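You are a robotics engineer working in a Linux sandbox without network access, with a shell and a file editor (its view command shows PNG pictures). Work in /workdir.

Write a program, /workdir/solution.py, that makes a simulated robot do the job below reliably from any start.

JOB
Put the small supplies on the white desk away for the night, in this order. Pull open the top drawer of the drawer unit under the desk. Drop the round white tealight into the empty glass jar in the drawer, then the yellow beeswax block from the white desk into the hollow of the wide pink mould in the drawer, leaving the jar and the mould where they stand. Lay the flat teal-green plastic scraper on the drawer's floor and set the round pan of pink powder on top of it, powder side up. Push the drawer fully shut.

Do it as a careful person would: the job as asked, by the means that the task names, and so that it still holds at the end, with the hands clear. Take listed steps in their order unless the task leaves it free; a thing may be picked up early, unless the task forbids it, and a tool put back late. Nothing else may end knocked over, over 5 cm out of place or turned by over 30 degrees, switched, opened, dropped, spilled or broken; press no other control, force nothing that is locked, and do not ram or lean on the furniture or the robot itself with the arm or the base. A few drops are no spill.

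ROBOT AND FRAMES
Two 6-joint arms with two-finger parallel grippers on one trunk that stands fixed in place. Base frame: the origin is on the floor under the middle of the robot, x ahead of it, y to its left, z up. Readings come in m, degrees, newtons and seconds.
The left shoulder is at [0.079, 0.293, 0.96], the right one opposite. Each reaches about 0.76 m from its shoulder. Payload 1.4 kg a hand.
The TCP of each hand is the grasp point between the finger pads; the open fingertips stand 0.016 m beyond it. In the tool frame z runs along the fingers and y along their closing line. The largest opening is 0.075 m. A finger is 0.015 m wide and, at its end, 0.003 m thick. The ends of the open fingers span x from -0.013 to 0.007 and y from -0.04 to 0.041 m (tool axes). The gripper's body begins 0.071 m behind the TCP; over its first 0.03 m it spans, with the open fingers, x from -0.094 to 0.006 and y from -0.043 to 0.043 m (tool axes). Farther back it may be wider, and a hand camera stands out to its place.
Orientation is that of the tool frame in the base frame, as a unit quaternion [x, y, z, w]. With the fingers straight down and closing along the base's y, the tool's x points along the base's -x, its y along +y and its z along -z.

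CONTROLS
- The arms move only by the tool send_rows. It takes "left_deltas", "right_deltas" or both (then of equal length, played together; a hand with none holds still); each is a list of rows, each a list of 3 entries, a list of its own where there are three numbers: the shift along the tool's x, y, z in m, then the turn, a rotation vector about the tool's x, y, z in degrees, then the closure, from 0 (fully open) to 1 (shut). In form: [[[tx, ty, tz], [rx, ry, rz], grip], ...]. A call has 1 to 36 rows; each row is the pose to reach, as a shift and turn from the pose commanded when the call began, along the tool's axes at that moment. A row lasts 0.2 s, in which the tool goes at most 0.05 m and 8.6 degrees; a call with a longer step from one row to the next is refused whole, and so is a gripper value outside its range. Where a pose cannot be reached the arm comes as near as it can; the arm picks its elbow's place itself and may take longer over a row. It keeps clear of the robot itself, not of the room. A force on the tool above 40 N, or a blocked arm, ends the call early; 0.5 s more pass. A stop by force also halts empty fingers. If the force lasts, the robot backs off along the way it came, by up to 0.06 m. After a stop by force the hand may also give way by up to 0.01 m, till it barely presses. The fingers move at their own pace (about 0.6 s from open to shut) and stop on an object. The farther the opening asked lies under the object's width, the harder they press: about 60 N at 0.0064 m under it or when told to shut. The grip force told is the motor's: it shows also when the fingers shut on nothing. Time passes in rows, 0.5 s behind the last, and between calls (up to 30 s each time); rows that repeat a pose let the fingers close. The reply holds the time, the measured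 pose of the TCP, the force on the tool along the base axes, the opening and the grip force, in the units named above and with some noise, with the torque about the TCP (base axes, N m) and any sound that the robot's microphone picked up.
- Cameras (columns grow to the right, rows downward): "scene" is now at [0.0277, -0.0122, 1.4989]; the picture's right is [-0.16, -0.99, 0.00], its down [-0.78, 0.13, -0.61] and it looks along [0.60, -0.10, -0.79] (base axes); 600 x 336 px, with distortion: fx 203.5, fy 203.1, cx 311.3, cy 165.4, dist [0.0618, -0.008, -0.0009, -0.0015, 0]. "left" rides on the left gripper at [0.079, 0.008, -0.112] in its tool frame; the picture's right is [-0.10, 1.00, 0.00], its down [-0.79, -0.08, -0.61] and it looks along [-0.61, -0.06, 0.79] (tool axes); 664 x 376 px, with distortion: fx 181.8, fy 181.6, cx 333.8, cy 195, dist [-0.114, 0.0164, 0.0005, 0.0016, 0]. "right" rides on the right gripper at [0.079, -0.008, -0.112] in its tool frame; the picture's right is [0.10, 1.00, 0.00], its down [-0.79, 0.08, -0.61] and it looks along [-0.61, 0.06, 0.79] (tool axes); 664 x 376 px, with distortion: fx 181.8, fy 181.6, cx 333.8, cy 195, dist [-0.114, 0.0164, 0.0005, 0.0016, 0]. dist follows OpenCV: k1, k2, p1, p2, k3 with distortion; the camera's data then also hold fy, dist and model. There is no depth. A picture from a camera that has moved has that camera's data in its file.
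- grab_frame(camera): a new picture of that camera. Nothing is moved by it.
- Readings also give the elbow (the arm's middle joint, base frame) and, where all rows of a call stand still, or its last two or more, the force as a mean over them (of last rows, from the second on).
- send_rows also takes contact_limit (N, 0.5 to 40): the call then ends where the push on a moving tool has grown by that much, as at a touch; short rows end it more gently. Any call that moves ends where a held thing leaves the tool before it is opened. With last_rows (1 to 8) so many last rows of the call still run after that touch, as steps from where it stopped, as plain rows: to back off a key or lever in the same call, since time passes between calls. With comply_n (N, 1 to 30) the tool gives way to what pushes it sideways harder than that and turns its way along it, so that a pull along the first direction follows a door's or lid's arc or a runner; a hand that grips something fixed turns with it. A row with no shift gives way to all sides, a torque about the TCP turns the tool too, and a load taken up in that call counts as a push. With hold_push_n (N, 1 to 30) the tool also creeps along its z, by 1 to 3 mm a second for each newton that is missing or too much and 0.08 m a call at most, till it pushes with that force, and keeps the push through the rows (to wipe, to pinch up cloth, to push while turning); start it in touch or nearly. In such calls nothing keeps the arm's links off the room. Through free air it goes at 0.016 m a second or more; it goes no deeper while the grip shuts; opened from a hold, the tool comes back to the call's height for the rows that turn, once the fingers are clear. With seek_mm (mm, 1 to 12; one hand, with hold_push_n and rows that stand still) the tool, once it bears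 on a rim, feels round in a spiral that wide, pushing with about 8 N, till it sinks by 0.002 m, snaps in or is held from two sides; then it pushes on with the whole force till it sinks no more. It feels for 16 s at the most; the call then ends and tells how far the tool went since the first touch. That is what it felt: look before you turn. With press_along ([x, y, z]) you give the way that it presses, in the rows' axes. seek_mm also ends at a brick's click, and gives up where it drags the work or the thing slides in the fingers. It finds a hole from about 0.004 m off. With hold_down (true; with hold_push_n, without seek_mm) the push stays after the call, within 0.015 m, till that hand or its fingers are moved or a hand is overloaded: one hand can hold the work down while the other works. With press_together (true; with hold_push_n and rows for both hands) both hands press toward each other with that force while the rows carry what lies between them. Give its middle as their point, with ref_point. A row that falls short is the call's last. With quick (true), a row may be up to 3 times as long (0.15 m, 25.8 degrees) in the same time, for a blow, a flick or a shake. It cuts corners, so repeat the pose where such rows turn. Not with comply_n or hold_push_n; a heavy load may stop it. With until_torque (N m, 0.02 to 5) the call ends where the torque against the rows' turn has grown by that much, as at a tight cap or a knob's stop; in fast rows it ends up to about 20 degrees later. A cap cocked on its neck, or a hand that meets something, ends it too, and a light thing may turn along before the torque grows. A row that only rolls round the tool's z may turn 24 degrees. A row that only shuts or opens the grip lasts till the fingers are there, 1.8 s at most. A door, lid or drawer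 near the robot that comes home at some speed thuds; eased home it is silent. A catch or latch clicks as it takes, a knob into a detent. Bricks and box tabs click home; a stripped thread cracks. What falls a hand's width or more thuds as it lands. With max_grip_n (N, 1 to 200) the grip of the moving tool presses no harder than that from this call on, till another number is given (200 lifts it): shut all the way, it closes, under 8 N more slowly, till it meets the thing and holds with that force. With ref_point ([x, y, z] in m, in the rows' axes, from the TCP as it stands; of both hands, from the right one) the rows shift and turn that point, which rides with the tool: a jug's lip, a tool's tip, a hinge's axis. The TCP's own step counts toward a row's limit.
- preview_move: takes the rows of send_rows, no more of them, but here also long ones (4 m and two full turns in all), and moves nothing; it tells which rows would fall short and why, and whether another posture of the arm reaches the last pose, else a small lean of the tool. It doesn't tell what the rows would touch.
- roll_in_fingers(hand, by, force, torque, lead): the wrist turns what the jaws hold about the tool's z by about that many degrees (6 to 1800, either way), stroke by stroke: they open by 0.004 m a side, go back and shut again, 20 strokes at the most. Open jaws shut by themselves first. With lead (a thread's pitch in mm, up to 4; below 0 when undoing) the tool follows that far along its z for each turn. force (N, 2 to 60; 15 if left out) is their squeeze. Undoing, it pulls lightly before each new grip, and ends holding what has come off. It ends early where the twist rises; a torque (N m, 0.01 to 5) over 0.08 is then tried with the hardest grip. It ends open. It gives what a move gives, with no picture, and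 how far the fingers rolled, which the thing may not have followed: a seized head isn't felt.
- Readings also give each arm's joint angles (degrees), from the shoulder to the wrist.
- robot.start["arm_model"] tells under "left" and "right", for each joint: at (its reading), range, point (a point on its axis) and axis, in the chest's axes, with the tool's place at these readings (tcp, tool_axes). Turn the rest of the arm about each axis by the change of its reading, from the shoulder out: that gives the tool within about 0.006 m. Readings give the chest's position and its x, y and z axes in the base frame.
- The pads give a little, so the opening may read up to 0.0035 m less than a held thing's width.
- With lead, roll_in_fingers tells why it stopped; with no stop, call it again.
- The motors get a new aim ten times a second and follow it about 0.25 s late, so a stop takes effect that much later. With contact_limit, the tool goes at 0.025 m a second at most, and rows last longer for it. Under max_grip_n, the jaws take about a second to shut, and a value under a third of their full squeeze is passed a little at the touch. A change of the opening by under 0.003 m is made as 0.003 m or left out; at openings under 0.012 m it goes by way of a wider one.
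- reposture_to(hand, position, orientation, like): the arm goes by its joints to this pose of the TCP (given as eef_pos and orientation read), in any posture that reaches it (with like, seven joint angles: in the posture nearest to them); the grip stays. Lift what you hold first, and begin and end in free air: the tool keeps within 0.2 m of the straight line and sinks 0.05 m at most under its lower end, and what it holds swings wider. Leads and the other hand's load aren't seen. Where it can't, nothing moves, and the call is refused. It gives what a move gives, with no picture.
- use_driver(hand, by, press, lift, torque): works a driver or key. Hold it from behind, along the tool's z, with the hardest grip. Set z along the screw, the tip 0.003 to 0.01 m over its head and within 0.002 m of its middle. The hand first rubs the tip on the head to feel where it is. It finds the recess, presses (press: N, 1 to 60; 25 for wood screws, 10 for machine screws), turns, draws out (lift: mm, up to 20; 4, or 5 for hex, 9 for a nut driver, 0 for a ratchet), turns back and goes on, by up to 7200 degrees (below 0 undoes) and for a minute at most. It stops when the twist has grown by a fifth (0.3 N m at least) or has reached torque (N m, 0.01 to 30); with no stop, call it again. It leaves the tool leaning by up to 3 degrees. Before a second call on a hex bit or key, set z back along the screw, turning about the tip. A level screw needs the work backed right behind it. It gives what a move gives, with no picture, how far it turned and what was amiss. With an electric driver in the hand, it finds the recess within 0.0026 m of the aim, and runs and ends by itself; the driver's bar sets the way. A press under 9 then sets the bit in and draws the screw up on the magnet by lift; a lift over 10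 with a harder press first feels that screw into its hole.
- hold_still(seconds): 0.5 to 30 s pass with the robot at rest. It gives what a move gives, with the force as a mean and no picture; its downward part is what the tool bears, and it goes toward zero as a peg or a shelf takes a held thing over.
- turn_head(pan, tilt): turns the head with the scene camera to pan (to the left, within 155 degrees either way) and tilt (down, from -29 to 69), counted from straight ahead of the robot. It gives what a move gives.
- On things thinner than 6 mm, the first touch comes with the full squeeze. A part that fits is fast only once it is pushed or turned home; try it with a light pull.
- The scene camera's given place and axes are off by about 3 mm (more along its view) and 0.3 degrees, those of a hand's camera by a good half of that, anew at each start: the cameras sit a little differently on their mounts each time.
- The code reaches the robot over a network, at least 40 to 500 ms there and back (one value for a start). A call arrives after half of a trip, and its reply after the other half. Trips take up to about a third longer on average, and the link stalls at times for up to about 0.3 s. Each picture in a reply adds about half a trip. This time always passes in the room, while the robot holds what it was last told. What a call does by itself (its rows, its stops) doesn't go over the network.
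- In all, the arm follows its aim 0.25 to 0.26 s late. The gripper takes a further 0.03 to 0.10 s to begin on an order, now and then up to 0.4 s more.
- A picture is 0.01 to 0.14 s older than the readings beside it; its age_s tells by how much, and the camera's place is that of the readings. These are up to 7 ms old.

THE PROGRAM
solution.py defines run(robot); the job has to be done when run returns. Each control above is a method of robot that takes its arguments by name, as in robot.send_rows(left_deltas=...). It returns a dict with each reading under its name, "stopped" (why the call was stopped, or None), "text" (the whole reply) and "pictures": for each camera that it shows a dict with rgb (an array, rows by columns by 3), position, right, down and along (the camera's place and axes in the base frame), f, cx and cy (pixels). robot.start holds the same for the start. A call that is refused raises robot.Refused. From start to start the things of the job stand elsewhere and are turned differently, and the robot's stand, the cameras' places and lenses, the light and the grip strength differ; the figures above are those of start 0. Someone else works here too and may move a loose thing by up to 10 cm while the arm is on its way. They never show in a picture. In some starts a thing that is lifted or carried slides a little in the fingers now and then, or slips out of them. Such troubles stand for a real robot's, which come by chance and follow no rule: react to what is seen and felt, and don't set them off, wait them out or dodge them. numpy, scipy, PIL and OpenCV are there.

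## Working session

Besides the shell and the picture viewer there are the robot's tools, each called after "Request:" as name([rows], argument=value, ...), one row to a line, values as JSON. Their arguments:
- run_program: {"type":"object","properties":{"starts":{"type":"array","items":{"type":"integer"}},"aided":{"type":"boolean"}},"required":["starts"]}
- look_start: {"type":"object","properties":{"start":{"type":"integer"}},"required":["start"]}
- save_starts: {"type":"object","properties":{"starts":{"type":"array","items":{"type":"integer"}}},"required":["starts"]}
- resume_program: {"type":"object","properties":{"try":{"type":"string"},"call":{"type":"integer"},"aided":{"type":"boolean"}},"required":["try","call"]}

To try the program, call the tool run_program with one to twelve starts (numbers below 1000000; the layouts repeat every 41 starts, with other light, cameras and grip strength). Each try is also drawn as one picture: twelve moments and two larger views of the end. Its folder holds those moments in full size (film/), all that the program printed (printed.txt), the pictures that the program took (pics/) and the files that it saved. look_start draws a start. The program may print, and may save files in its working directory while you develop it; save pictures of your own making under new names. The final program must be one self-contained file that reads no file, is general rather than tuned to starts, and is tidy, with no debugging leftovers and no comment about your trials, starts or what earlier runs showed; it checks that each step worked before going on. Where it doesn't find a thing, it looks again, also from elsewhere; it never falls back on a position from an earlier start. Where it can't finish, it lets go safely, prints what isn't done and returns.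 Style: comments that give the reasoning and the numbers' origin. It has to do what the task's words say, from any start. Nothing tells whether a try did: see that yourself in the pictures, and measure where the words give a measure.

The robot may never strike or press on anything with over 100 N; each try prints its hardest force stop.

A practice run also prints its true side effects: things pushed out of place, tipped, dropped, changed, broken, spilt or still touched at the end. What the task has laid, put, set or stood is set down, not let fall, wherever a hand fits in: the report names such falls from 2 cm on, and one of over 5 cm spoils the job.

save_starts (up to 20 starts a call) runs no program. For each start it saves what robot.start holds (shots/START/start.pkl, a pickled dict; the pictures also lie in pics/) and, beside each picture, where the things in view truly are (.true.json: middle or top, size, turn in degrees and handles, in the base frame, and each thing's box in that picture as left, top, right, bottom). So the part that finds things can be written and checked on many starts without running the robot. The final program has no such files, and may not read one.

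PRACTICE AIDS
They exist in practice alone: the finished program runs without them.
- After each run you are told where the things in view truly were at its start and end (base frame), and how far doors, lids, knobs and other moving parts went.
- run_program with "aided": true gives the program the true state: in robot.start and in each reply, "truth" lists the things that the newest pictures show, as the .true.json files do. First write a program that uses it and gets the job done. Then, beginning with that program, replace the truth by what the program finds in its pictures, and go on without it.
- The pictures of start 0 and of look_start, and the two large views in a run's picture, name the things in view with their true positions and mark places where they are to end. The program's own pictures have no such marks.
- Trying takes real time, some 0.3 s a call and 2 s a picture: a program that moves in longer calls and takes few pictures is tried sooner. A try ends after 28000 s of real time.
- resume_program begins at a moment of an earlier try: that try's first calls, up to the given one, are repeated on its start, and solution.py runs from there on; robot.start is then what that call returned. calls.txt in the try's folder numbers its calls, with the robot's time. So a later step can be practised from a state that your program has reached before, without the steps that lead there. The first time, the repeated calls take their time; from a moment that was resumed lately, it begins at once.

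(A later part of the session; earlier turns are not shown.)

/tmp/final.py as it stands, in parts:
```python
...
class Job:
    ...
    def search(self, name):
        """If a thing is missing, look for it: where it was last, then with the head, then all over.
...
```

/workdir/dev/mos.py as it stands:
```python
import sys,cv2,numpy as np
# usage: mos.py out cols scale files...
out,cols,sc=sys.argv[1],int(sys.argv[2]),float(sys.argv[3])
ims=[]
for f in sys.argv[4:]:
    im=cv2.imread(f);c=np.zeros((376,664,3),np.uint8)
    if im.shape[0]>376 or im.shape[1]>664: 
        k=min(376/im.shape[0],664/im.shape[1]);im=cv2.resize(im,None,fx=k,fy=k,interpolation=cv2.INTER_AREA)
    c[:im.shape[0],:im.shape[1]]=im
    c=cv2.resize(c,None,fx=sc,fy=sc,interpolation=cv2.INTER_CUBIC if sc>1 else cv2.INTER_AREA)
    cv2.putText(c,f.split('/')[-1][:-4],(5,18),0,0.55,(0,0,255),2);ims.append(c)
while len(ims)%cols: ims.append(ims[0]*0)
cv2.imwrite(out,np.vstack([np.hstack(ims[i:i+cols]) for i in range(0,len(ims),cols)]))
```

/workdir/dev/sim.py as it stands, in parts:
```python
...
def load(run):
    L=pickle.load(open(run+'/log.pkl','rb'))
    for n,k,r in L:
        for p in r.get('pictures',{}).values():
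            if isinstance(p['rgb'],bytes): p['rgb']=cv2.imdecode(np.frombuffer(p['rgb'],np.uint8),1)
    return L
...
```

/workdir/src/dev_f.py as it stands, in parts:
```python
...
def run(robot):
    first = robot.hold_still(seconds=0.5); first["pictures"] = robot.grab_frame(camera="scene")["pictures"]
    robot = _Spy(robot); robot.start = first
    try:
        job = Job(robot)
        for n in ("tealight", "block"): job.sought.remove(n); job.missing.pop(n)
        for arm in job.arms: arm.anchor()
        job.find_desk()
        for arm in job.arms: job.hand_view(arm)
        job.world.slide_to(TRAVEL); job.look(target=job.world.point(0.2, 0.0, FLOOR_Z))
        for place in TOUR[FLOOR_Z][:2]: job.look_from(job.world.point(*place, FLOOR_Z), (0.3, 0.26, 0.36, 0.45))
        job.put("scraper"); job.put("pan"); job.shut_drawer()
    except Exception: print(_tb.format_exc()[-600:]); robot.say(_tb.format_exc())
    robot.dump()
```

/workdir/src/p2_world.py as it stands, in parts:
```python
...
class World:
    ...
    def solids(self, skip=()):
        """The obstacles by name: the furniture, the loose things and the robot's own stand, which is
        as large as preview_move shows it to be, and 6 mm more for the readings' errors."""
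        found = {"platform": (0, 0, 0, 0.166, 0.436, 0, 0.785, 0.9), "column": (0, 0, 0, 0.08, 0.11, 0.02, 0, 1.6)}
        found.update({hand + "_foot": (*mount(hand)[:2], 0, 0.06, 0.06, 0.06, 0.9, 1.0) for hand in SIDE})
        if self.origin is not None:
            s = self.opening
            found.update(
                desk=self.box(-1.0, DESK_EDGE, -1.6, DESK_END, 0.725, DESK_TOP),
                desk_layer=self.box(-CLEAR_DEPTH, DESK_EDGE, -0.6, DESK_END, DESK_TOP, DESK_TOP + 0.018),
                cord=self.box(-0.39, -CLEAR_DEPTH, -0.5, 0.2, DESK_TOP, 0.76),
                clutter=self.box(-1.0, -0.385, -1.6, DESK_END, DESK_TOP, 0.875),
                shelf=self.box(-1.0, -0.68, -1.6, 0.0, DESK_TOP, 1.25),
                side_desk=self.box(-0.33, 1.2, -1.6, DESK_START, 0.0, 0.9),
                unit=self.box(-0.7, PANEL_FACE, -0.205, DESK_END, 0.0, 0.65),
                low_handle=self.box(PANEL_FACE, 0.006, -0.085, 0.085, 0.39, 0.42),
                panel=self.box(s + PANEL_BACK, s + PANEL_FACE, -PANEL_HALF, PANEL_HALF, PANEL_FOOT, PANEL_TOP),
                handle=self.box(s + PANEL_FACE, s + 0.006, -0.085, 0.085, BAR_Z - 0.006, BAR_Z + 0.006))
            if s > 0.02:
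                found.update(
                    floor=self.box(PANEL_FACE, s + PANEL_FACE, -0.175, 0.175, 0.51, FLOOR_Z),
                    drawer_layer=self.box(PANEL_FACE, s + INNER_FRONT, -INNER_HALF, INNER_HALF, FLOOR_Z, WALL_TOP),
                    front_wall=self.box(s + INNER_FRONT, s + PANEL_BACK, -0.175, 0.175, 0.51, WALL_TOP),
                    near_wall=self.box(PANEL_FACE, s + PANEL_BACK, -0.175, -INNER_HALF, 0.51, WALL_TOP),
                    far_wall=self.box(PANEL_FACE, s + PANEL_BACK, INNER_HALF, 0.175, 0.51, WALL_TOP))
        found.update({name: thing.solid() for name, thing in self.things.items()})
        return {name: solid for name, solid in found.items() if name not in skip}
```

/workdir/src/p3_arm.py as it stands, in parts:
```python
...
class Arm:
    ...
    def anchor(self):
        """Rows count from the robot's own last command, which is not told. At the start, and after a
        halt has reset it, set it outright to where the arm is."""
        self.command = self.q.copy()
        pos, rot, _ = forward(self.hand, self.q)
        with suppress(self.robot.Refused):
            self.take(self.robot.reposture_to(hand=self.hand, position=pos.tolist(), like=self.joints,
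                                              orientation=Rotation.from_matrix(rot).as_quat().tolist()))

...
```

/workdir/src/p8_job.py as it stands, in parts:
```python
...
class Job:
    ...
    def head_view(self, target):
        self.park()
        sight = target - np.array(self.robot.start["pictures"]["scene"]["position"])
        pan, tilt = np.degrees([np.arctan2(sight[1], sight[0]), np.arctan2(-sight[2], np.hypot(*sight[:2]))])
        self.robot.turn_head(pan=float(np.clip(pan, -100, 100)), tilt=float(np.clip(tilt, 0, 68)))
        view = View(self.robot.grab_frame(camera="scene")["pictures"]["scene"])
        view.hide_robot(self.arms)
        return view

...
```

View /tmp/m.png

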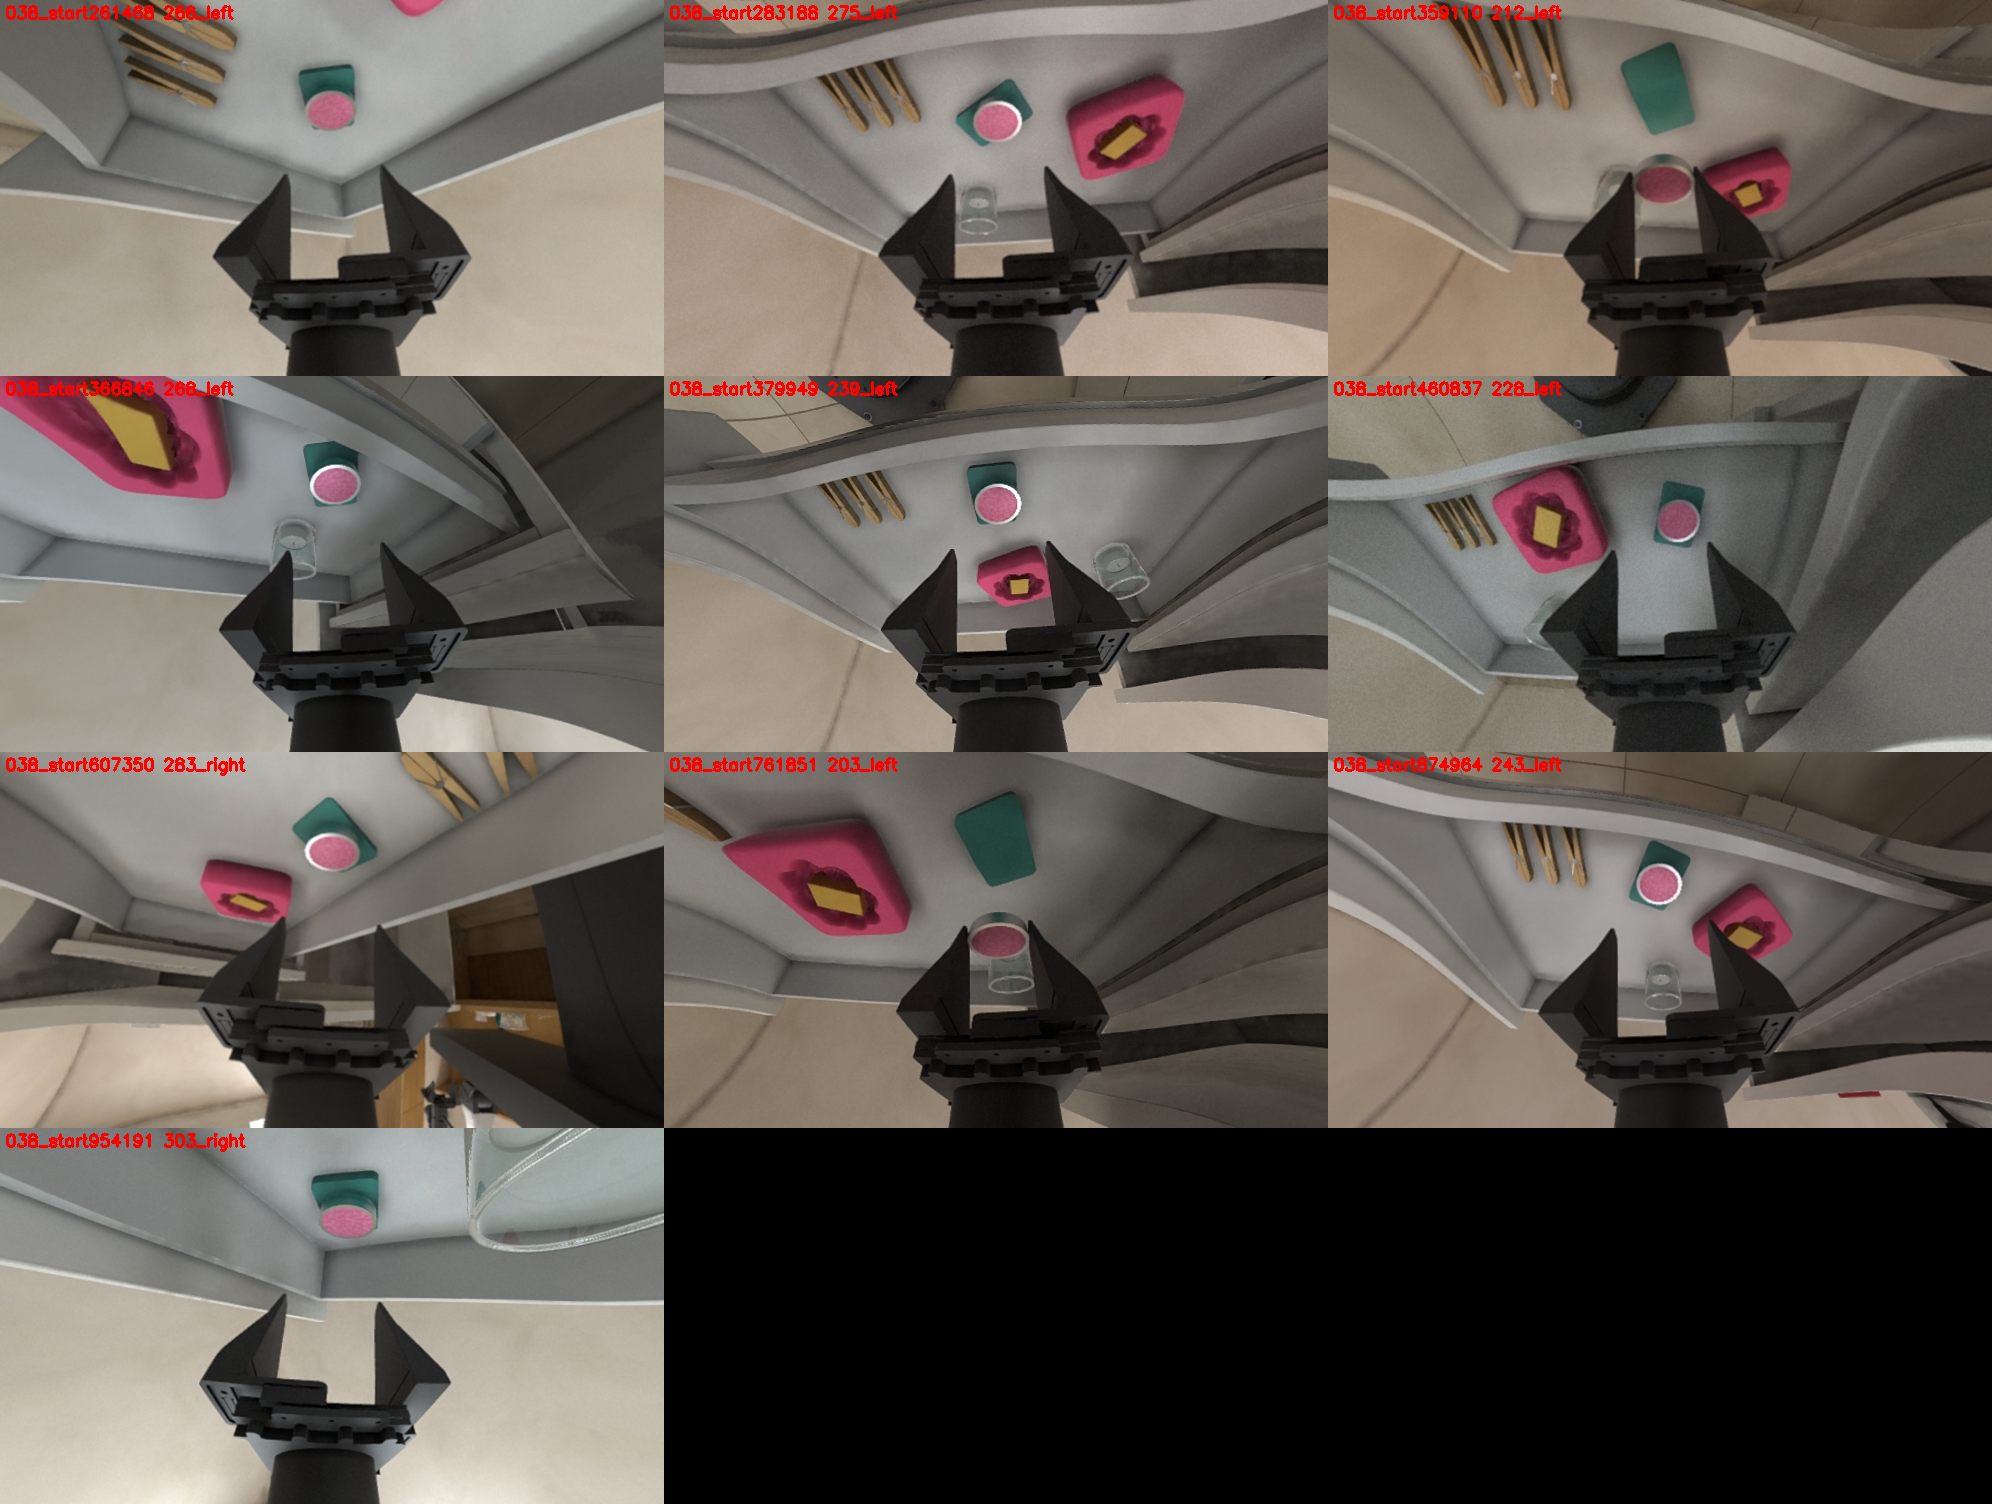

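```bash
cd /workdir && for s in 359110 366846 261468 607350; do echo $s; ls runs/038_start$s/pics/*.png | xargs -n1 basename | sed 's/.png//' | tr '\n' ' '; echo; done; echo; for s in 359110 366846; do echo $s; awk '{printf "%s:%s:%s ", $1,$2,$4}' runs/038_start$s/calls.txt | sed 's/send_rows/S/g; s/grab_frame/G/g; s/reposture_to/R/g; s/preview_move/P/g; s/turn_head/H/g' | cut -c1-900; echo; tail -42 runs/038_start$s/calls.txt | awk '{printf "%s:%s:%s ", $1,$2,$4}' | sed 's/send_rows/S/g; s/grab_frame/G/g; s/reposture_to/R/g; s/preview_move/P/g; s/turn_head/H/g'; echo; done; cat build.sh; ls src
```

```text
359110
000_left 000_right 000_scene 008_scene 010_scene 012_scene 014_left 016_right 022_left 041_right 064_scene 069_right 074_right 080_left 085_left 089_left 099_left 103_left 113_left 117_left 121_left 131_left 135_left 147_left 153_left 156_left 173_left 186_left 190_left 193_left 206_left 209_left 212_left 227_left 233_right 247_left 262_left 
366846
000_left 000_right 000_scene 008_scene 010_scene 012_scene 015_left 018_right 024_left 043_right 065_scene 070_right 075_right 081_left 085_left 096_left 099_left 114_left 119_left 122_left 131_left 134_left 137_left 148_left 153_left 156_left 175_left 190_left 195_left 198_left 210_left 229_left 235_left 238_left 252_left 256_left 259_left 268_left 274_right 289_left 300_left 
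261468
000_left 000_right 000_scene 008_scene 010_scene 012_scene 014_left 016_right 023_right 049_scene 054_left 062_right 070_left 073_left 077_left 086_left 089_left 093_left 097_left 107_left 113_left 116_left 124_left 128_left 131_left 140_left 143_scene 147_left 152_left 155_left 158_left 170_scene 174_left 178_left 182_left 196_left 221_left 227_left 230_left 244_left 248_left 266_left 273_right 287_right 
607350
000_left 000_right 000_scene 008_scene 010_scene 012_scene 014_left 016_right 022_right 038_right 061_scene 066_right 071_right 077_left 082_left 092_left 105_left 112_right 115_right 118_right 129_right 132_right 135_right 144_right 149_right 152_right 169_right 173_right 176_right 185_right 191_left 194_left 207_scene 211_left 214_left 231_left 246_left 251_right 255_right 271_right 274_right 283_right 289_right 302_left 315_left 

359110
1:0.9:R 2:1.7:R 3:5.5:S 4:10.1:S 5:11.4:H 6:11.5:G 7:13.4:H 8:13.5:G 9:15.2:H 10:15.3:G 11:17.7:hold_still 12:17.8:G 13:19.1:hold_still 14:19.1:G 15:21.0:S 16:29.0:S 17:30.1:hold_still 18:30.2:G 19:32.3:S 20:34.9:S 21:38.1:S 22:39.5:S 23:40.3:R 24:43.7:S 25:44.9:S 26:46.2:S 27:48.6:S 28:56.4:S 29:58.0:S 30:64.8:S 31:65.9:hold_still 32:66.0:G 33:67.8:S 34:68.7:S 35:70.7:S 36:73.9:S 37:81.7:S 38:83.3:S 39:85.1:S 40:86.9:S 41:88.7:S 42:90.5:S 43:92.2:S 44:94.1:S 45:95.9:S 46:98.3:S 47:102.5:S 48:104.0:H 49:104.1:G 50:106.6:S 51:112.4:S 52:113.5:hold_still 53:113.6:G 54:115.9:S 55:118.0:S 56:119.0:hold_still 57:119.1:G 58:122.0:S 59:127.2:S 60:132.2:S 61:133.3:hold_still 62:133.4:G 63:136.2:S 64:138.8:S 65:139.9:hold_still 66:140.0:G 67:142.5:S 68:143.6:hold_still 69:143.7:G 70:146.9:S 71:148.1:S 72:152.1:S 73:154.1:S 74:164.7:S 75:169.2:S 76:170.3:hold_still 77:170.4:G 78:172.6:S 79:173.7:h

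183:353.1:S 184:354.1:S 185:355.1:S 186:356.1:S 187:357.3:S 188:358.7:S 189:360.9:S 190:362.3:S 191:363.4:hold_still 192:363.4:G 193:371.9:S 194:375.6:S 195:380.0:S 196:381.1:hold_still 197:381.1:G 198:384.0:S 199:384.9:S 200:387.6:S 201:394.1:S 202:395.4:S 203:396.5:S 204:398.9:S 205:405.3:S 206:410.0:S 207:418.0:S 208:419.1:hold_still 209:419.2:G 210:421.4:S 211:422.4:S 212:423.4:S 213:424.4:S 214:426.4:S 215:430.0:S 216:431.8:S 217:433.6:S 218:435.4:S 219:436.5:S 220:437.7:S 221:439.7:S 222:440.8:hold_still 223:440.9:G 224:449.2:S 
366846
1:0.8:R 2:1.7:R 3:5.6:S 4:10.0:S 5:11.3:H 6:11.5:G 7:13.5:H 8:13.7:G 9:15.4:H 10:15.6:G 11:18.1:hold_still 12:19.2:hold_still 13:19.4:G 14:20.7:hold_still 15:20.9:G 16:22.9:S 17:30.9:S 18:31.8:S 19:32.9:hold_still 20:33.1:G 21:35.7:S 22:38.4:S 23:41.4:S 24:42.9:S 25:43.8:R 26:47.2:S 27:48.6:S 28:50.1:S 29:52.8:S 30:60.6:S 31:62.5:S 32:69.4:S 33:70.6:hold_still 34:70.7:G 35:73.0:S 36:75.2:S 37:78.3:S 38:86.2:S 39:87.8:S 40:89.7:S 41:91.6:S 42:93.4:S 43:95.3:S 44:97.2:S 45:98.7:S 46:100.3:S 47:102.8:S 48:107.1:S 49:108.6:H 50:108.7:G 51:111.3:S 52:117.2:S 53:118.3:hold_still 54:118.5:G 55:120.2:S 56:122.2:S 57:123.4:hold_still 58:123.5:G 59:126.3:S 60:131.3:S 61:136.8:S 62:138.0:hold_still 63:138.1:G 64:139.8:S 65:141.0:hold_still 66:141.1:G 67:143.4:S 68:144.4:S 69:145.7:S 70:146.8:S 71:150.8:S 72:152.9:S 73:159.6:S 74:160.8:hold_still 75:160.9:G 76:162.6:S 77:163.7:hold_still 78:163.8:G 

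221:389.0:hold_still 222:389.2:G 223:392.6:S 224:394.1:S 225:395.2:S 226:396.4:S 227:398.3:S 228:400.6:S 229:402.1:S 230:403.2:hold_still 231:403.4:G 232:411.0:S 233:414.6:S 234:418.9:S 235:420.0:hold_still 236:420.2:G 237:423.2:S 238:424.2:S 239:425.3:S 240:428.2:S 241:434.8:S 242:436.2:S 243:437.4:S 244:439.7:S 245:446.2:S 246:451.0:S 247:459.2:S 248:460.4:hold_still 249:460.5:G 250:463.1:S 251:465.4:S 252:469.5:S 253:471.4:S 254:473.3:S 255:475.1:S 256:476.4:S 257:477.7:S 258:479.7:S 259:480.9:hold_still 260:481.0:G 261:489.7:S 262:490.5:S 
#!/bin/sh
# ./build.sh dev_a  -> development build;  ./build.sh  -> final program
cd /workdir
if [ -n "$1" ]; then cat src/p*.py src/dev_log.py src/$1.py > solution.py; else cat src/p*.py | grep -v '\.say(' > solution.py; fi
python3 -m py_compile solution.py
dev_a.py
dev_b.py
dev_c.py
dev_d.py
dev_e.py
dev_f.py
dev_g.py
dev_log.py
p1_kin.py
p2_world.py
p3_arm.py
p4_view.py
p5_find.py
p6_drawer.py
p7_plan.py
p8_job.py
```

```bash
cd /workdir && python3 dev/mos.py /tmp/m.png 3 0.8 runs/038_start359110/pics/227_left.png runs/038_start359110/pics/113_left.png runs/038_start359110/film/10_*.png runs/038_start261468/pics/107_left.png runs/038_start261468/pics/170_scene.png runs/038_start261468/film/10_*.png runs/038_start607350/pics/144_right.png runs/038_start607350/pics/185_right.png runs/038_start607350/film/10_*.png; cat src/dev_a.py; cat src/dev_log.py
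```

```text
_run = run
def run(robot):
    robot = _Spy(robot)
    try: _run(robot)
    except Exception: print(_tb.format_exc()[-600:]); robot.say(_tb.format_exc())
    robot.dump()


# ---- development only
import pickle as _pk, time as _tm, traceback as _tb, copy as _cp
NAMES={'tealight':'tealight','yellow beeswax block':'block','green plastic wax scraper':'scraper','pan of pink mica':'pan','red glue tape roller':'roller','spare candle jar':'jar','flat pink lotus mould':'mould'}
class _Spy:
    def __init__(s, robot):
        s._r = robot; s.log = [("start", {}, robot.start)]; s.start = robot.start; s.Refused = robot.Refused
        s.truth = {}; s._t(robot.start); s.f = open("trace.txt", "w"); s.views = []; s.notes = []
    def _t(s, r):
        for t in r.get("truth") or []:
            d = s.truth.get("top drawer unit drawer")
            if t["name"] == "yellow beeswax block" and d and np.cross(d["axis"], np.subtract(t["centre"], d["centre"]))[2] < -0.9: continue
            s.truth[t["name"]] = t
    def __getattr__(s, name):
        def call(**k):
            r = getattr(s._r, name)(**k); s.log.append((name, k, r)); s._t(r)
            extra = [l for l in r["text"].split("\n") if not l.startswith(("left_", "right_", "chest", "head", "time_s", "taken", "stops so")) and "allow" not in l]
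            h = "left" if "left_deltas" in k else "right" if "right_deltas" in k else k.get("hand")
            if h and h + "_eef_pos" in r:
                s.f.write(f"  #{len(s.log)-1} {r['time_s']} {h[0]} n={len(k.get(h+'_deltas', []))} {r[h+'_eef_pos']} F{r[h+'_force']} w={r[h+'_width']} g={r[h+'_grip_force']} {r['stopped'] or ''} {extra or ''}\n")
                if r['stopped'] or extra: s.say("!!", len(s.log)-1, r['stopped'] or '', extra or '')
            else: s.f.write(f"  #{len(s.log)-1} {name} {k} {extra or ''}\n")
            s.f.flush(); return r
        return call
    def say(s, *a):
        if a[0] == "look": return
        s.f.write(" ".join(str(x) for x in a) + "\n"); s.f.flush()
    def dump(s):
        for n, k, r in s.log:
            for p in r.get("pictures", {}).values():
                if "rgb" in p and not isinstance(p["rgb"], bytes): p["rgb"] = cv2.imencode(".png", p["rgb"])[1].tobytes()
        _pk.dump(s.log, open("log.pkl", "wb")); _pk.dump(s.views, open("views.pkl", "wb"))
_look = Job.look
def _l(self, arm=None, target=None, ignore=()):
    w, R = self.world, self.robot
    before = {n: dict(t.__dict__) for n, t in _cp.deepcopy(w.things).items()}; t0 = _tm.process_time()
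    sight = _look(self, arm, target, ignore); v = sight.view
    T = {NAMES[k]: dict(t) for k, t in R.truth.items() if k in NAMES}
    d = {k: x for k, x in v.__dict__.items() if k not in ("rgb", "grey", "hidden")}; d["hidden"] = cv2.imencode(".png", v.hidden)[1].tobytes()
    R.views.append(dict(i=len(R.log) - 1, cam=arm.hand if arm else "scene", v=d, origin=w.origin, heading=w.heading, opening=w.opening, T=T, before=before,
        after={n: dict(t.__dict__) for n, t in _cp.deepcopy(w.things).items()}, seen=sight.seen, sought=list(self.sought), missing=list(self.missing), ignore=ignore,
        pose=arm and arm.pose(), shift=arm and arm.shift.copy(), width=arm and arm.width, load=arm and arm.load and dict(name=arm.load.thing.name, middle=arm.load.middle.copy(), shape=arm.load.shape)))
    def err(n):
        if n not in T or n not in w.things: return ""
        return str(np.round(1000 * (w.things[n].pos[:2] - T[n]["centre"][:2])).astype(int)).replace(" ", ",").replace(",,", ",").replace("[,", "[")
    R.say("L%d" % (len(R.log) - 1), arm.hand[0] if arm else "head", *[n[:3] + err(n) for n in self.sought if n in sight.seen], *[n[:3] for n in BYSTANDERS if n in w.things],
          "sh" + str(np.round(1000 * arm.shift).astype(int)) if arm else "", "%.1fs" % (_tm.process_time() - t0))
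    return sight
Job.look = _l
np.set_printoptions(precision=4, suppress=True, linewidth=200)
```

View /tmp/m.png

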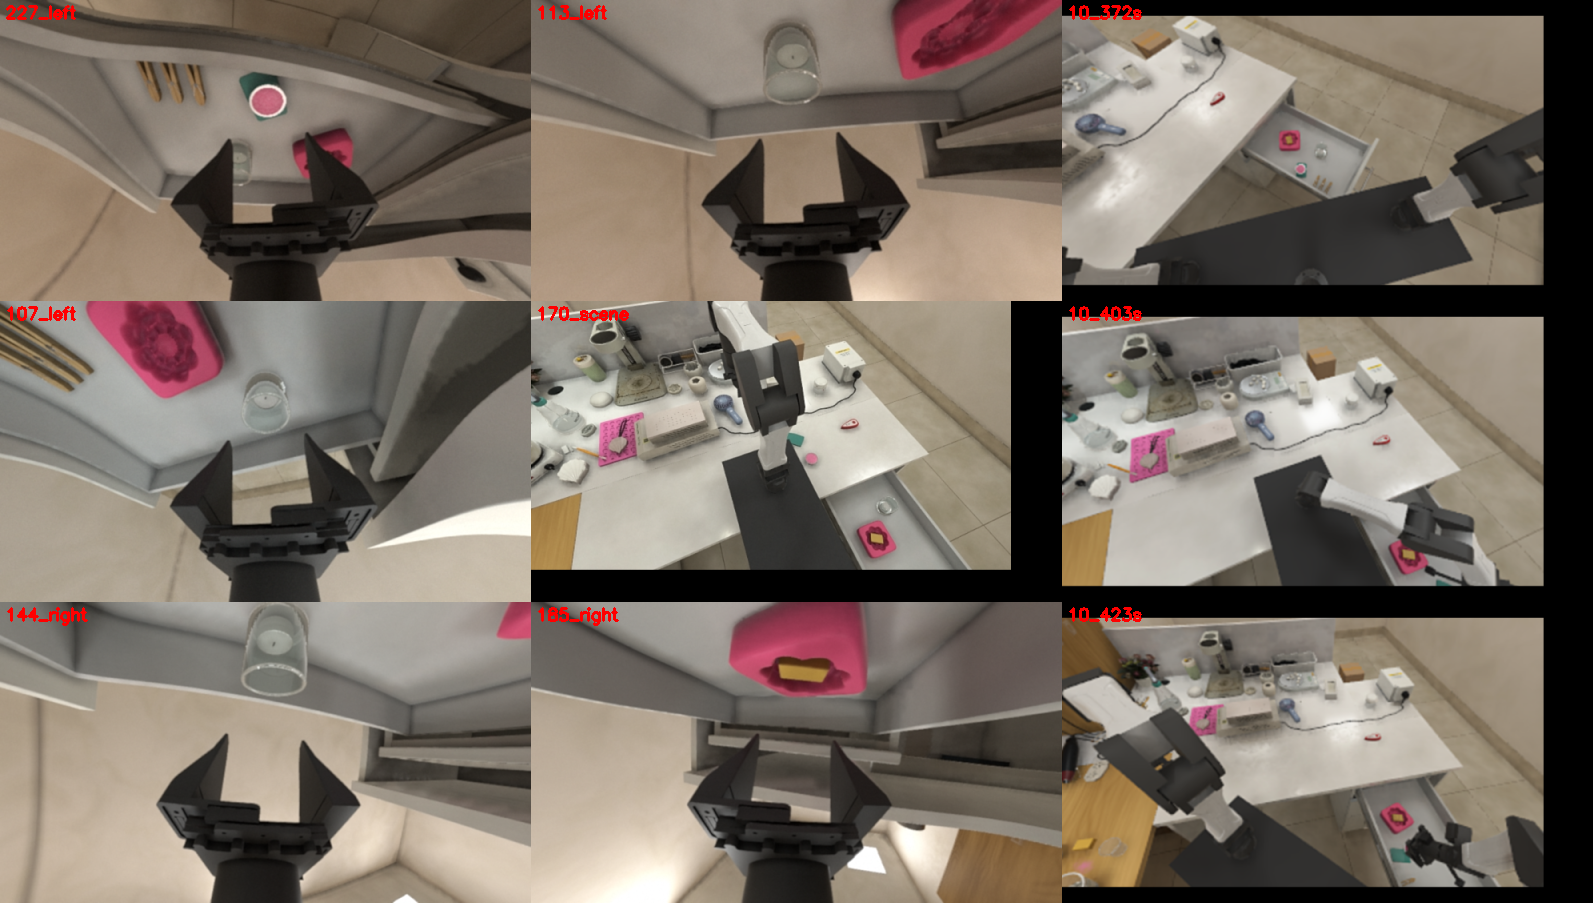

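```bash
cd /workdir && cp solution.py /tmp/solution_037.py && rm -rf /tmp/bak11 && cp -r src /tmp/bak11 && ./build.sh dev_a && echo ok
```

```text
ok
```

Request:
run_program(starts=[359110,366846], aided=true)

```text
start 359110: the program ran to its end; ended at 441 s after 231 calls; force stops 0; side effects: none; picture: runs/039_start359110/film.png
truly, at the start (base frame, m): top drawer unit drawer middle [0.84, 0.232, 0.554], slid to 0.0 (shut 0.0, open 0.535); tealight middle [0.513, 0.227, 0.758], turned 143.0 degrees; yellow beeswax block middle [0.561, 0.188, 0.758], turned 58.0 degrees; green plastic wax scraper middle [0.586, 0.279, 0.753], turned 136.0 degrees; pan of pink mica middle [0.542, 0.394, 0.756], turned 109.0 degrees
truly, at the end (base frame, m): top drawer unit drawer middle [0.84, 0.232, 0.554], slid to -0.0 (shut 0.0, open 0.535)
truly, parts that move: top drawer unit drawer slides from 0 (shut) to 535 (open) mm: 0 at the start, 0 to 535 on the way, -0 at the end; middle drawer unit drawer slides from 0 (shut) to 535 (open) mm: 0 at the start, 0 to 0 on the way, 0 at the end; back wick peg jaw turns from 0 (shut) to 14 (open) degrees: -0 at the start, -0 to -0 on the way, -0 at the end; middle wick peg jaw turns from 0 (shut) to 14 (open) degrees: -0 at the start, -0 to -0 on the way, -0 at the end; front wick peg jaw turns from 0 (shut) to 14 (open) degrees: -0 at the start, -0 to -0 on the way, -0 at the end; dial turns from 0 (shut) to 355 (open) degrees: 0 at the start, 0 to 0 on the way, 0 at the end; fan rotor turns from 0 (shut) to 360 (open) degrees: 0 at the start, 0 to 0 on the way, 0 at the end

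start 366846: the program ran to its end; ended at 468 s after 248 calls; force stops 0; side effects: none; picture: runs/039_start366846/film.png
truly, at the start (base frame, m): top drawer unit drawer middle [0.84, 0.232, 0.554], slid to 0.0 (shut 0.0, open 0.535); tealight middle [0.561, 0.157, 0.758], turned -31.0 degrees; yellow beeswax block middle [0.543, 0.28, 0.758], turned -125.0 degrees; green plastic wax scraper middle [0.684, 0.182, 0.753], turned 143.0 degrees; pan of pink mica middle [0.636, 0.409, 0.756], turned -52.0 degrees
truly, at the end (base frame, m): top drawer unit drawer middle [0.84, 0.232, 0.554], slid to 0.0 (shut 0.0, open 0.535)
truly, parts that move: top drawer unit drawer slides from 0 (shut) to 535 (open) mm: 0 at the start, 0 to 535 on the way, 0 at the end; middle drawer unit drawer slides from 0 (shut) to 535 (open) mm: 0 at the start, 0 to 0 on the way, 0 at the end; back wick peg jaw turns from 0 (shut) to 14 (open) degrees: -0 at the start, -0 to -0 on the way, -0 at the end; middle wick peg jaw turns from 0 (shut) to 14 (open) degrees: -0 at the start, -0 to -0 on the way, -0 at the end; front wick peg jaw turns from 0 (shut) to 14 (open) degrees: -0 at the start, -0 to -0 on the way, -0 at the end; dial turns from 0 (shut) to 355 (open) degrees: 0 at the start, 0 to 0 on the way, 0 at the end; fan rotor turns from 0 (shut) to 360 (open) degrees: 0 at the start, 0 to 0 on the way, 0 at the end; wick case lid turns from 0 (shut) to 125 (open) degrees: -0 at the start, -0 to -0 on the way, -0 at the end
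```

```bash
cd /workdir && cat > /tmp/hf.py <<'E'
import sys,re,glob,numpy as np
for d in sys.argv[1:]:
    L=open(d+'/trace.txt').read().split('\n'); print('==',d,len(L))
    for i,l in enumerate(L):
        m=re.search(r' F\[([^\]]*)\]',l)
        if m:
            f=np.array([float(x) for x in m.group(1).split(',')])
            if np.linalg.norm(f)>24: print('%.0f'%np.linalg.norm(f), l[:170])
E
python3 /tmp/hf.py runs/039_*; sed -n '/^class Drawer/,$p' src/p6_drawer.py | head -5; wc -l src/p*.py
```

```text
== runs/039_start359110 295
== runs/039_start366846 315
24   #42 94.2 r n=6 [0.2676, -0.333, 0.5724] F[17.2, 16.3, -6.0] w=0.0106 g=31.7  
   146 src/p1_kin.py
   158 src/p2_world.py
   312 src/p3_arm.py
   258 src/p4_view.py
   335 src/p5_find.py
   155 src/p6_drawer.py
   197 src/p7_plan.py
   502 src/p8_job.py
  2063 total
```

```bash
cd /workdir && cat src/p6_drawer.py
```

```text
# ------------------------------------------------------------------ travelling
def parked(hand):
    """Folded, hand down, swung out to its own side: clear of the work and of the head's view."""
    return rad([88.0 * SIDE[hand], -5, 98, 80, 0, 0])


def travel(arm, goal, rng):
    """Take an empty hand to a posture, round everything that is known."""
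    halts = 0
    for margin in (0.03, 0.03, 0.018, 0.018, 0.008, 0.008):
        way = find_way(arm.q, goal, lambda q: q, spare_gap(arm, np.stack([arm.q, goal]), margin), Q_LOW, Q_HIGH, rng)
        if way is not None and (arm.follow(way, 0.2) or np.abs((arm.q - goal) * LEVER).sum() < 0.04):
            return
        halts += way is not None
        if halts == 2:                  # something unknown is in the way
            break
    arm.barred.append(goal)
    raise NoWay("the %s arm finds no clear way" % arm.hand)


def carry(arm, pos, heading, tilt, rng):
    """Take a held thing to a pose, with the closing line level all the way. Where it can be done, the
    way stays low over the desk and the drawer, so that nothing could fall to the floor."""
    base = mount(arm.hand) * [1, 1, 0]

    def polar(p, yaw, lean):
        bearing = np.arctan2(*(p - base)[1::-1])
        return np.array([bearing, np.hypot(*(p - base)[:2]), p[2], wrap(yaw - bearing), lean])

    def postures(x):
        p = base + np.stack([x[:, 1] * np.cos(x[:, 0]), x[:, 1] * np.sin(x[:, 0]), x[:, 2]], 1)
        return np.clip(arm.solve(p, pointing(x[:, 0] + x[:, 3], x[:, 4])), Q_LOW - rad(2), Q_HIGH + rad(2))

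    # Each try allows more: less room, a way beside the furniture, a higher one, and a lean of the hand.
    for margin, beside, top, sway in ((0.02, 0.005, 0.87, 0.01), (0.012, 0.005, 0.87, 0.15), (0.012, 0.04, 0.9, 0.3),
                                      (0.01, 1.0, 0.95, 0.3), (0.004, 1.0, 1.0, 0.5), (0.002, 1.0, 1.0, 0.5)):
        here, rot = arm.pose()
        ends = np.stack([polar(here, heading_of(rot), tilt_of(rot)), polar(pos, heading, tilt)])
        over, spare = arm.world.overhang(np.stack([here, pos])).max() + beside, spare_gap(arm, postures(ends), margin)
        way = find_way(*ends, postures, lambda q: np.minimum(spare(q), over - arm.world.overhang(arm.pose(q)[0])),
                       np.array([-2.0, 0.12, 0.56, -2.2, ends[:, 4].min() - sway]),
                       np.array([2.0, 0.72, top, 2.2, ends[:, 4].max() + sway]), rng)
        if way is not None and (arm.follow(way, 0.15) or np.linalg.norm(arm.pose()[0] - pos) < 0.025):
            return
    arm.barred.append(arm.solve(pos, pointing(heading, tilt)))
    raise NoWay("the %s arm finds no clear way" % arm.hand)


def spare_gap(arm, ends, margin):
    """Clearance beyond the margin. Near an end that is itself tighter, the margin shrinks to suit."""
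    def clearance(q):
        return np.minimum(arm.clearance(q), arm.gap_to_other(q))

    tight = clearance(np.clip(ends, Q_LOW + 1e-3, Q_HIGH - 1e-3)) - 0.002

    def gap_at(q):
        away = np.abs((q[:, None] - ends) * LEVER).sum(-1)
        near = np.where(away.min(1, keepdims=True) < 0.04, np.clip(q, Q_LOW + 1e-3, Q_HIGH - 1e-3), q)
        return clearance(near) - np.minimum(margin, (tight + 0.1 * away).min(1))
    return gap_at


# ------------------------------------------------------------------ the drawer
DRAWER_JAW = 0.042          # the opening that comes at the handle
STAND_OFF = 0.055           # the hand looks at the handle from this far back


def drawer_holds(world, pulling):
    """Ways to set a hand to the shut drawer, from the front and above, swung about its closing line:
    TCP, tool axes and a cost for each. To pull, it grips the bar between its posts, which stand 64 mm
    from the middle. To push, its shut fingertips bear on the panel beside the bar, where the arms
    reach it with more to spare."""
    u, pitch, swing, flip = combos([-0.04, -0.02, 0, 0.02, 0.04] if pulling else [-0.16, -0.12, 0.12, 0.16],
                                   rad(np.arange(10, 71, 10)), rad(np.arange(-50, 51, 10)), [0, np.pi])
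    facing = np.array([[0, 0, -1.0], [1, 0, 0], [0, -1, 0]])
    rot = world.axes @ turn(1, -pitch) @ facing @ turn(1, swing) @ turn(2, flip)
    if pulling:
        cost = 0.3 * swing ** 2 + 8 * np.abs(u) + 0.2 * (pitch - 0.5) ** 2
        return world.point(0.0, u, BAR_Z) + 0.002 * rot[..., 2], rot, cost
    cost = swing ** 2 + pitch ** 2 + 2 * np.abs(u)
    return world.point(PANEL_FACE, u, PANEL_TOP - 0.035) - TIP * rot[..., 2], rot, cost


def plan_slide(arms, world, goal):
    """The hold that takes the drawer toward the opening `goal` in the fewest grips: the arm, its
    pose and the opening at which it has to let go."""
    now, out = world.opening, world.axes[:, 0]
    pos, rot, cost = drawer_holds(world, goal > now)
    jaw, skip, touch = (DRAWER_JAW, ("handle",), ()) if goal > now else (0.0, (), ("panel", "unit"))
    stops = np.linspace(now, goal, int(abs(goal - now) / 0.03) + 2)

    def spare(arm, at):
        # The command has to run some 35 mm ahead of the drawer.
        q, ahead = arm.solve(at, rot), arm.solve(at + 0.035 * np.sign(goal - now) * out, rot)
        return np.min([arm.clearance(q, jaw, skip, touch) + 0.002,
                       arm.clearance(arm.solve(at - STAND_OFF * rot[..., 2], rot), jaw),
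                       slack(q) * 0.15 + 0.002, slack(ahead) * 0.15 + 0.008,
                       0.004 / np.maximum(wobble(q), wobble(ahead))], axis=0)

    gaps = np.zeros((len(stops), len(arms), len(pos)))
    for i, stop in enumerate(stops):
        world.slide_to(stop)
        gaps[i] = [spare(arm, pos + stop * out) for arm in arms]
    world.slide_to(now)
    # Backward from the goal: the cheapest chain of grips from each stop on.
    rest, first = np.r_[np.full(len(stops) - 1, np.inf), 0.0], {}
    for i in range(len(stops) - 2, -1, -1):
        least = np.minimum.accumulate(gaps[i:], axis=0)[1:]
        total = np.where(least > 0.005, 1 + cost + 0.006 / np.clip(least, 1e-3, 0.02), np.inf) + rest[i + 1:, None, None]
        rest[i], first[i] = total.min(), np.unravel_index(total.argmin(), total.shape)
    if not np.isfinite(rest[0]):
        raise Trouble("the drawer's handle is out of reach")
    span, which, k = first[0]
    return arms[which], pos[k] + now * out, rot[k], stops[span + 1]


def viewpoint(arms, target, ranges):
    """The arm and posture from which a hand's camera best sees `target`, clear of its own fingers
    and from one of the given distances (the first is the one wanted)."""
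    best = (np.inf, None, None)
    for arm in arms:
        bearing = np.arctan2(*(target - mount(arm.hand))[1::-1])
        yaw, tilt, far = combos(bearing + rad(np.arange(-90, 91, 22.5)), rad(np.arange(-30, 61, 10)), ranges)
        rot = pointing(yaw, tilt)
        sight = apply(rot, SIGHT)
        q = arm.solve(target - far[:, None] * sight - apply(rot, CAMERA_BALL[:3] * [1, 0, 1]), rot)
        line = target - np.linspace(0.15, 1, 18)[:, None, None] * far[:, None] * sight
        furniture = arm.world.solids([*SIZE, *BYSTANDERS, *LAYERS]).values()
        open_view = np.min([distance(line, solid).min(0) for solid in furniture], axis=0)
        cost = (3 * (1 + sight[:, 2]) + 4 * np.abs(far - ranges[0]) + 0.3 * np.abs((q - arm.q) * LEVER).sum(1)
                + 10 * np.maximum(0.04 - open_view, 0) + wobble(q))
        cost[(arm.clearance(q) < 0.025) | (slack(q) < rad(3)) | (open_view < 0.005)] = np.inf
        if cost.min() < best[0]:
            best = (cost.min(), arm, q[cost.argmin()])
    return best[1:]


def look_spot(arm, view, thing, pos, rot, blind):
    """Where to move the hand for its next look at a thing, judged from its present `view`: as near to
    its goal `pos` as leaves the whole thing in sight, at over 25 degrees, and not where it was `blind`."""
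    world, here = arm.world, arm.pose()[0]
    rise, ahead = combos([0.024, 0.037, 0.05, 0.065, 0.085, 0.11], np.arange(-0.06, 0.081, 0.02))
    spots = world.above(pos, rise[:, None]) + ahead[:, None] * unit((here - view.pos) * [1, 1, 0])
    moves, outline = (spots - here)[:, None], thing.outline(0.006) + 0.001 * UP
    outline = np.vstack([outline, (outline + 2 * outline.mean(0)) / 3])
    shown = (np.isfinite(view.sample(outline - moves, view.grey))
             & ~screened(world, view.pos + moves, outline, () if thing.name == "mould" else ("mould",)))
    steep = unit(view.pos + moves[:, 0] - thing.pos - thing.height * UP)[:, 2]
    ways = arm.solve(np.concatenate([np.linspace(end, spots, 5)[1:] for end in (here, world.above(pos, 0.025))]), rot)
    cost = (20 * np.linalg.norm(spots - pos, axis=1) + 10 * (1 - shown.mean(1)) + 10 * np.maximum(0.42 - steep, 0)
            + 1500 * np.maximum(0.006 - arm.clearance(ways, skip=LAYERS).min(0), 0) + np.minimum(wobble(ways[-1]), 5)
            + sum(4 * (np.linalg.norm(spots - spot, axis=1) < 0.018) for spot in blind))
    return spots[cost.argmin()]
```

```bash
cd /workdir && sed -n '/def slide/,/^    def [a-z_]*(self/p' src/p8_job.py | head -120; grep -n "    def " src/p8_job.py; sed -n '36,56p' runs/039_start366846/trace.txt | cut -c1-150; python3 - <<'E'
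import pickle
L=pickle.load(open('/workdir/runs/039_start366846/log.pkl','rb'))
print([l for l in L[44][2]['text'].split('\n') if not l.startswith(('left_','right_'))])
E
```

```text
    def slide_drawer(self, goal):
        """Pull the drawer by its bar, or push it by its panel, in as many goes as the arms' reach needs."""
        world, out, pulling = self.world, self.world.axes[:, 0], goal > self.world.opening
        jaw = DRAWER_JAW if pulling else 0.0
        for _ in range(8):
            self.park()
            began, (arm, pos, rot, stop) = world.opening, plan_slide(self.arms, world, goal)
            self.robot.say("slide", arm.hand, pos, rot[:, 2], stop)
            arm.fingers(jaw)
            if not self.go(arm, arm.solve(pos - STAND_OFF * rot[:, 2], rot)):
                continue
            error = find_front(self.hand_view(arm), world)
            arm.shift[2] -= error[2]
            aim = pos + error * [1, 1, 0]
            if slack(arm.solve(aim, rot)) < 0:      # now that the arm's errors are better known
                arm.barred.append(arm.solve(pos, rot))
                continue
            arm.move(aim - 0.025 * rot[:, 2], rot)
            arm.settle(aim - 0.025 * rot[:, 2], 0.003)
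            arm.move(aim, rot, 0.05, free=False)
            if pulling:
                arm.fingers(0, force=HANDLE_FORCE)
            self.robot.say("held", arm.width, error, arm.pose()[0] - aim)
            if not pulling or abs(arm.width - BAR_WIDTH) < 0.004:
                self.haul(arm, rot, stop, stop == goal)
            arm.fingers(jaw)
            left_at = arm.pose()[0]
            arm.move(left_at - STAND_OFF * rot[:, 2], rot)
            if world.opening == goal == 0:          # a look tells whether it has stayed where the fingers left it
                drift = (pos + find_front(self.hand_view(arm), world) - left_at) @ out - began
                self.robot.say("drift", drift)
                world.slide_to(drift if drift > 0.02 else 0.0)
            if world.opening == goal:
                return
        raise Trouble("the drawer does not go all the way")

    def haul(self, arm, rot, stop, to_end):
9:    def __init__(self, robot):
19:    def park(self, *arms):
25:    def go(self, arm, q):
35:    def head_view(self, target):
44:    def hand_view(self, arm):
48:    def levels(self, name):
54:    def look(self, arm=None, target=None, ignore=()):
77:    def align(self, arm, view, things, rise):
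91:    def look_from(self, target, ranges=(0.24, 0.2, 0.3, 0.36, 0.45), ignore=()):
98:    def find_desk(self):
120:    def search(self, name):
138:    def locate(self, name):
142:    def home_in(self, arm, name, aim, skip, touch):
167:    def slide_drawer(self, goal):
203:    def haul(self, arm, rot, stop, to_end):
228:    def open_drawer(self):
242:    def shut_drawer(self):
247:    def put(self, name):
280:    def start_afresh(self, name):
291:    def pick(self, move):
295:        def aim():
325:    def lower(self, arm, pos, rot, feel):
335:    def back_off(self, arm):
342:    def deliver(self, move):
355:    def put_back(self, arm):
361:    def place(self, move, anyhow=False):
368:        def aim():
407:    def recover(self, arm, name):
416:    def is_home(self, arm, name):
453:    def drag(self, thing):
473:    def let_go(self):
475:        def release():
  #30 66.5 r n=31 [0.5081, -0.1143, 0.5809] F[-1.3, -1.1, 4.6] w=0.0419 g=0.1  
  #31 hold_still {'seconds': 0.5} 
  #32 grab_frame {'camera': 'right'} 
  #33 70.0 r n=6 [0.5238, -0.0849, 0.5737] F[-1.7, -0.1, 4.4] w=0.0419 g=0.1  
  #34 72.3 r n=8 [0.5367, -0.0645, 0.5642] F[-3.4, -1.2, 4.3] w=0.0419 g=0.1  
  #35 75.4 r n=7 [0.5383, -0.0635, 0.5657] F[0.9, 0.4, 0.8] w=0.0106 g=32.3  
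held 0.0106 [ 0.0064  0.0063 -0.0015] [-0.0003  0.0017  0.0006]
  #36 83.2 r n=36 [0.2974, -0.3016, 0.5704] F[4.3, 3.9, -0.2] w=0.0106 g=32.9  
  #37 84.9 r n=5 [0.2834, -0.3159, 0.5713] F[4.8, 3.9, 1.3] w=0.0106 g=32.5  
  #38 86.8 r n=6 [0.278, -0.3216, 0.5717] F[3.7, 3.6, 0.0] w=0.0106 g=31.7  
  #39 88.6 r n=6 [0.2728, -0.3267, 0.5719] F[4.2, 3.0, -0.8] w=0.0106 g=32.1  
  #40 90.5 r n=6 [0.2681, -0.3315, 0.5723] F[6.4, 6.9, 1.2] w=0.0106 g=32.1  
  #41 92.3 r n=6 [0.2675, -0.3323, 0.5723] F[12.0, 11.5, -3.3] w=0.0106 g=32.3  
  #42 94.2 r n=6 [0.2676, -0.333, 0.5724] F[17.2, 16.3, -6.0] w=0.0106 g=31.7  
opening 0.535 0.5333597448625255 2 0.0106
  #43 95.7 r n=4 [0.269, -0.3301, 0.5723] F[-1.3, -2.7, -4.6] w=0.0106 g=32.2  
  #44 97.3 r n=3 [0.2697, -0.329, 0.5737] F[-1.2, -2.3, -3.1] w=0.0426 g=0.1  
  #45 99.8 r n=9 [0.2426, -0.3739, 0.5925] F[0.3, 0.9, -2.3] w=0.0426 g=0.0  
  #46 104.1 r n=18 [0.0678, -0.5289, 1.026] F[1.3, -4.7, 3.7] w=0.0426 g=0.1  
  #47 turn_head {'pan': -10.37856736659251, 'tilt': 63.62360749452659} 
  #48 grab_frame {'camera': 'scene'} 
['time_s: 97.3', "right joints allow a turn about the tool's z of: [160.0, -80.0]", 'chest position: [0.0001, 0.0, 0.96]', 'chest axes: [[1.0, 0.0, 0.0], [0.0, 1.0, 0.0], [0.0, 0.0, 1.0]]', 'head pan, tilt: [18.1, 48.6]']
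```

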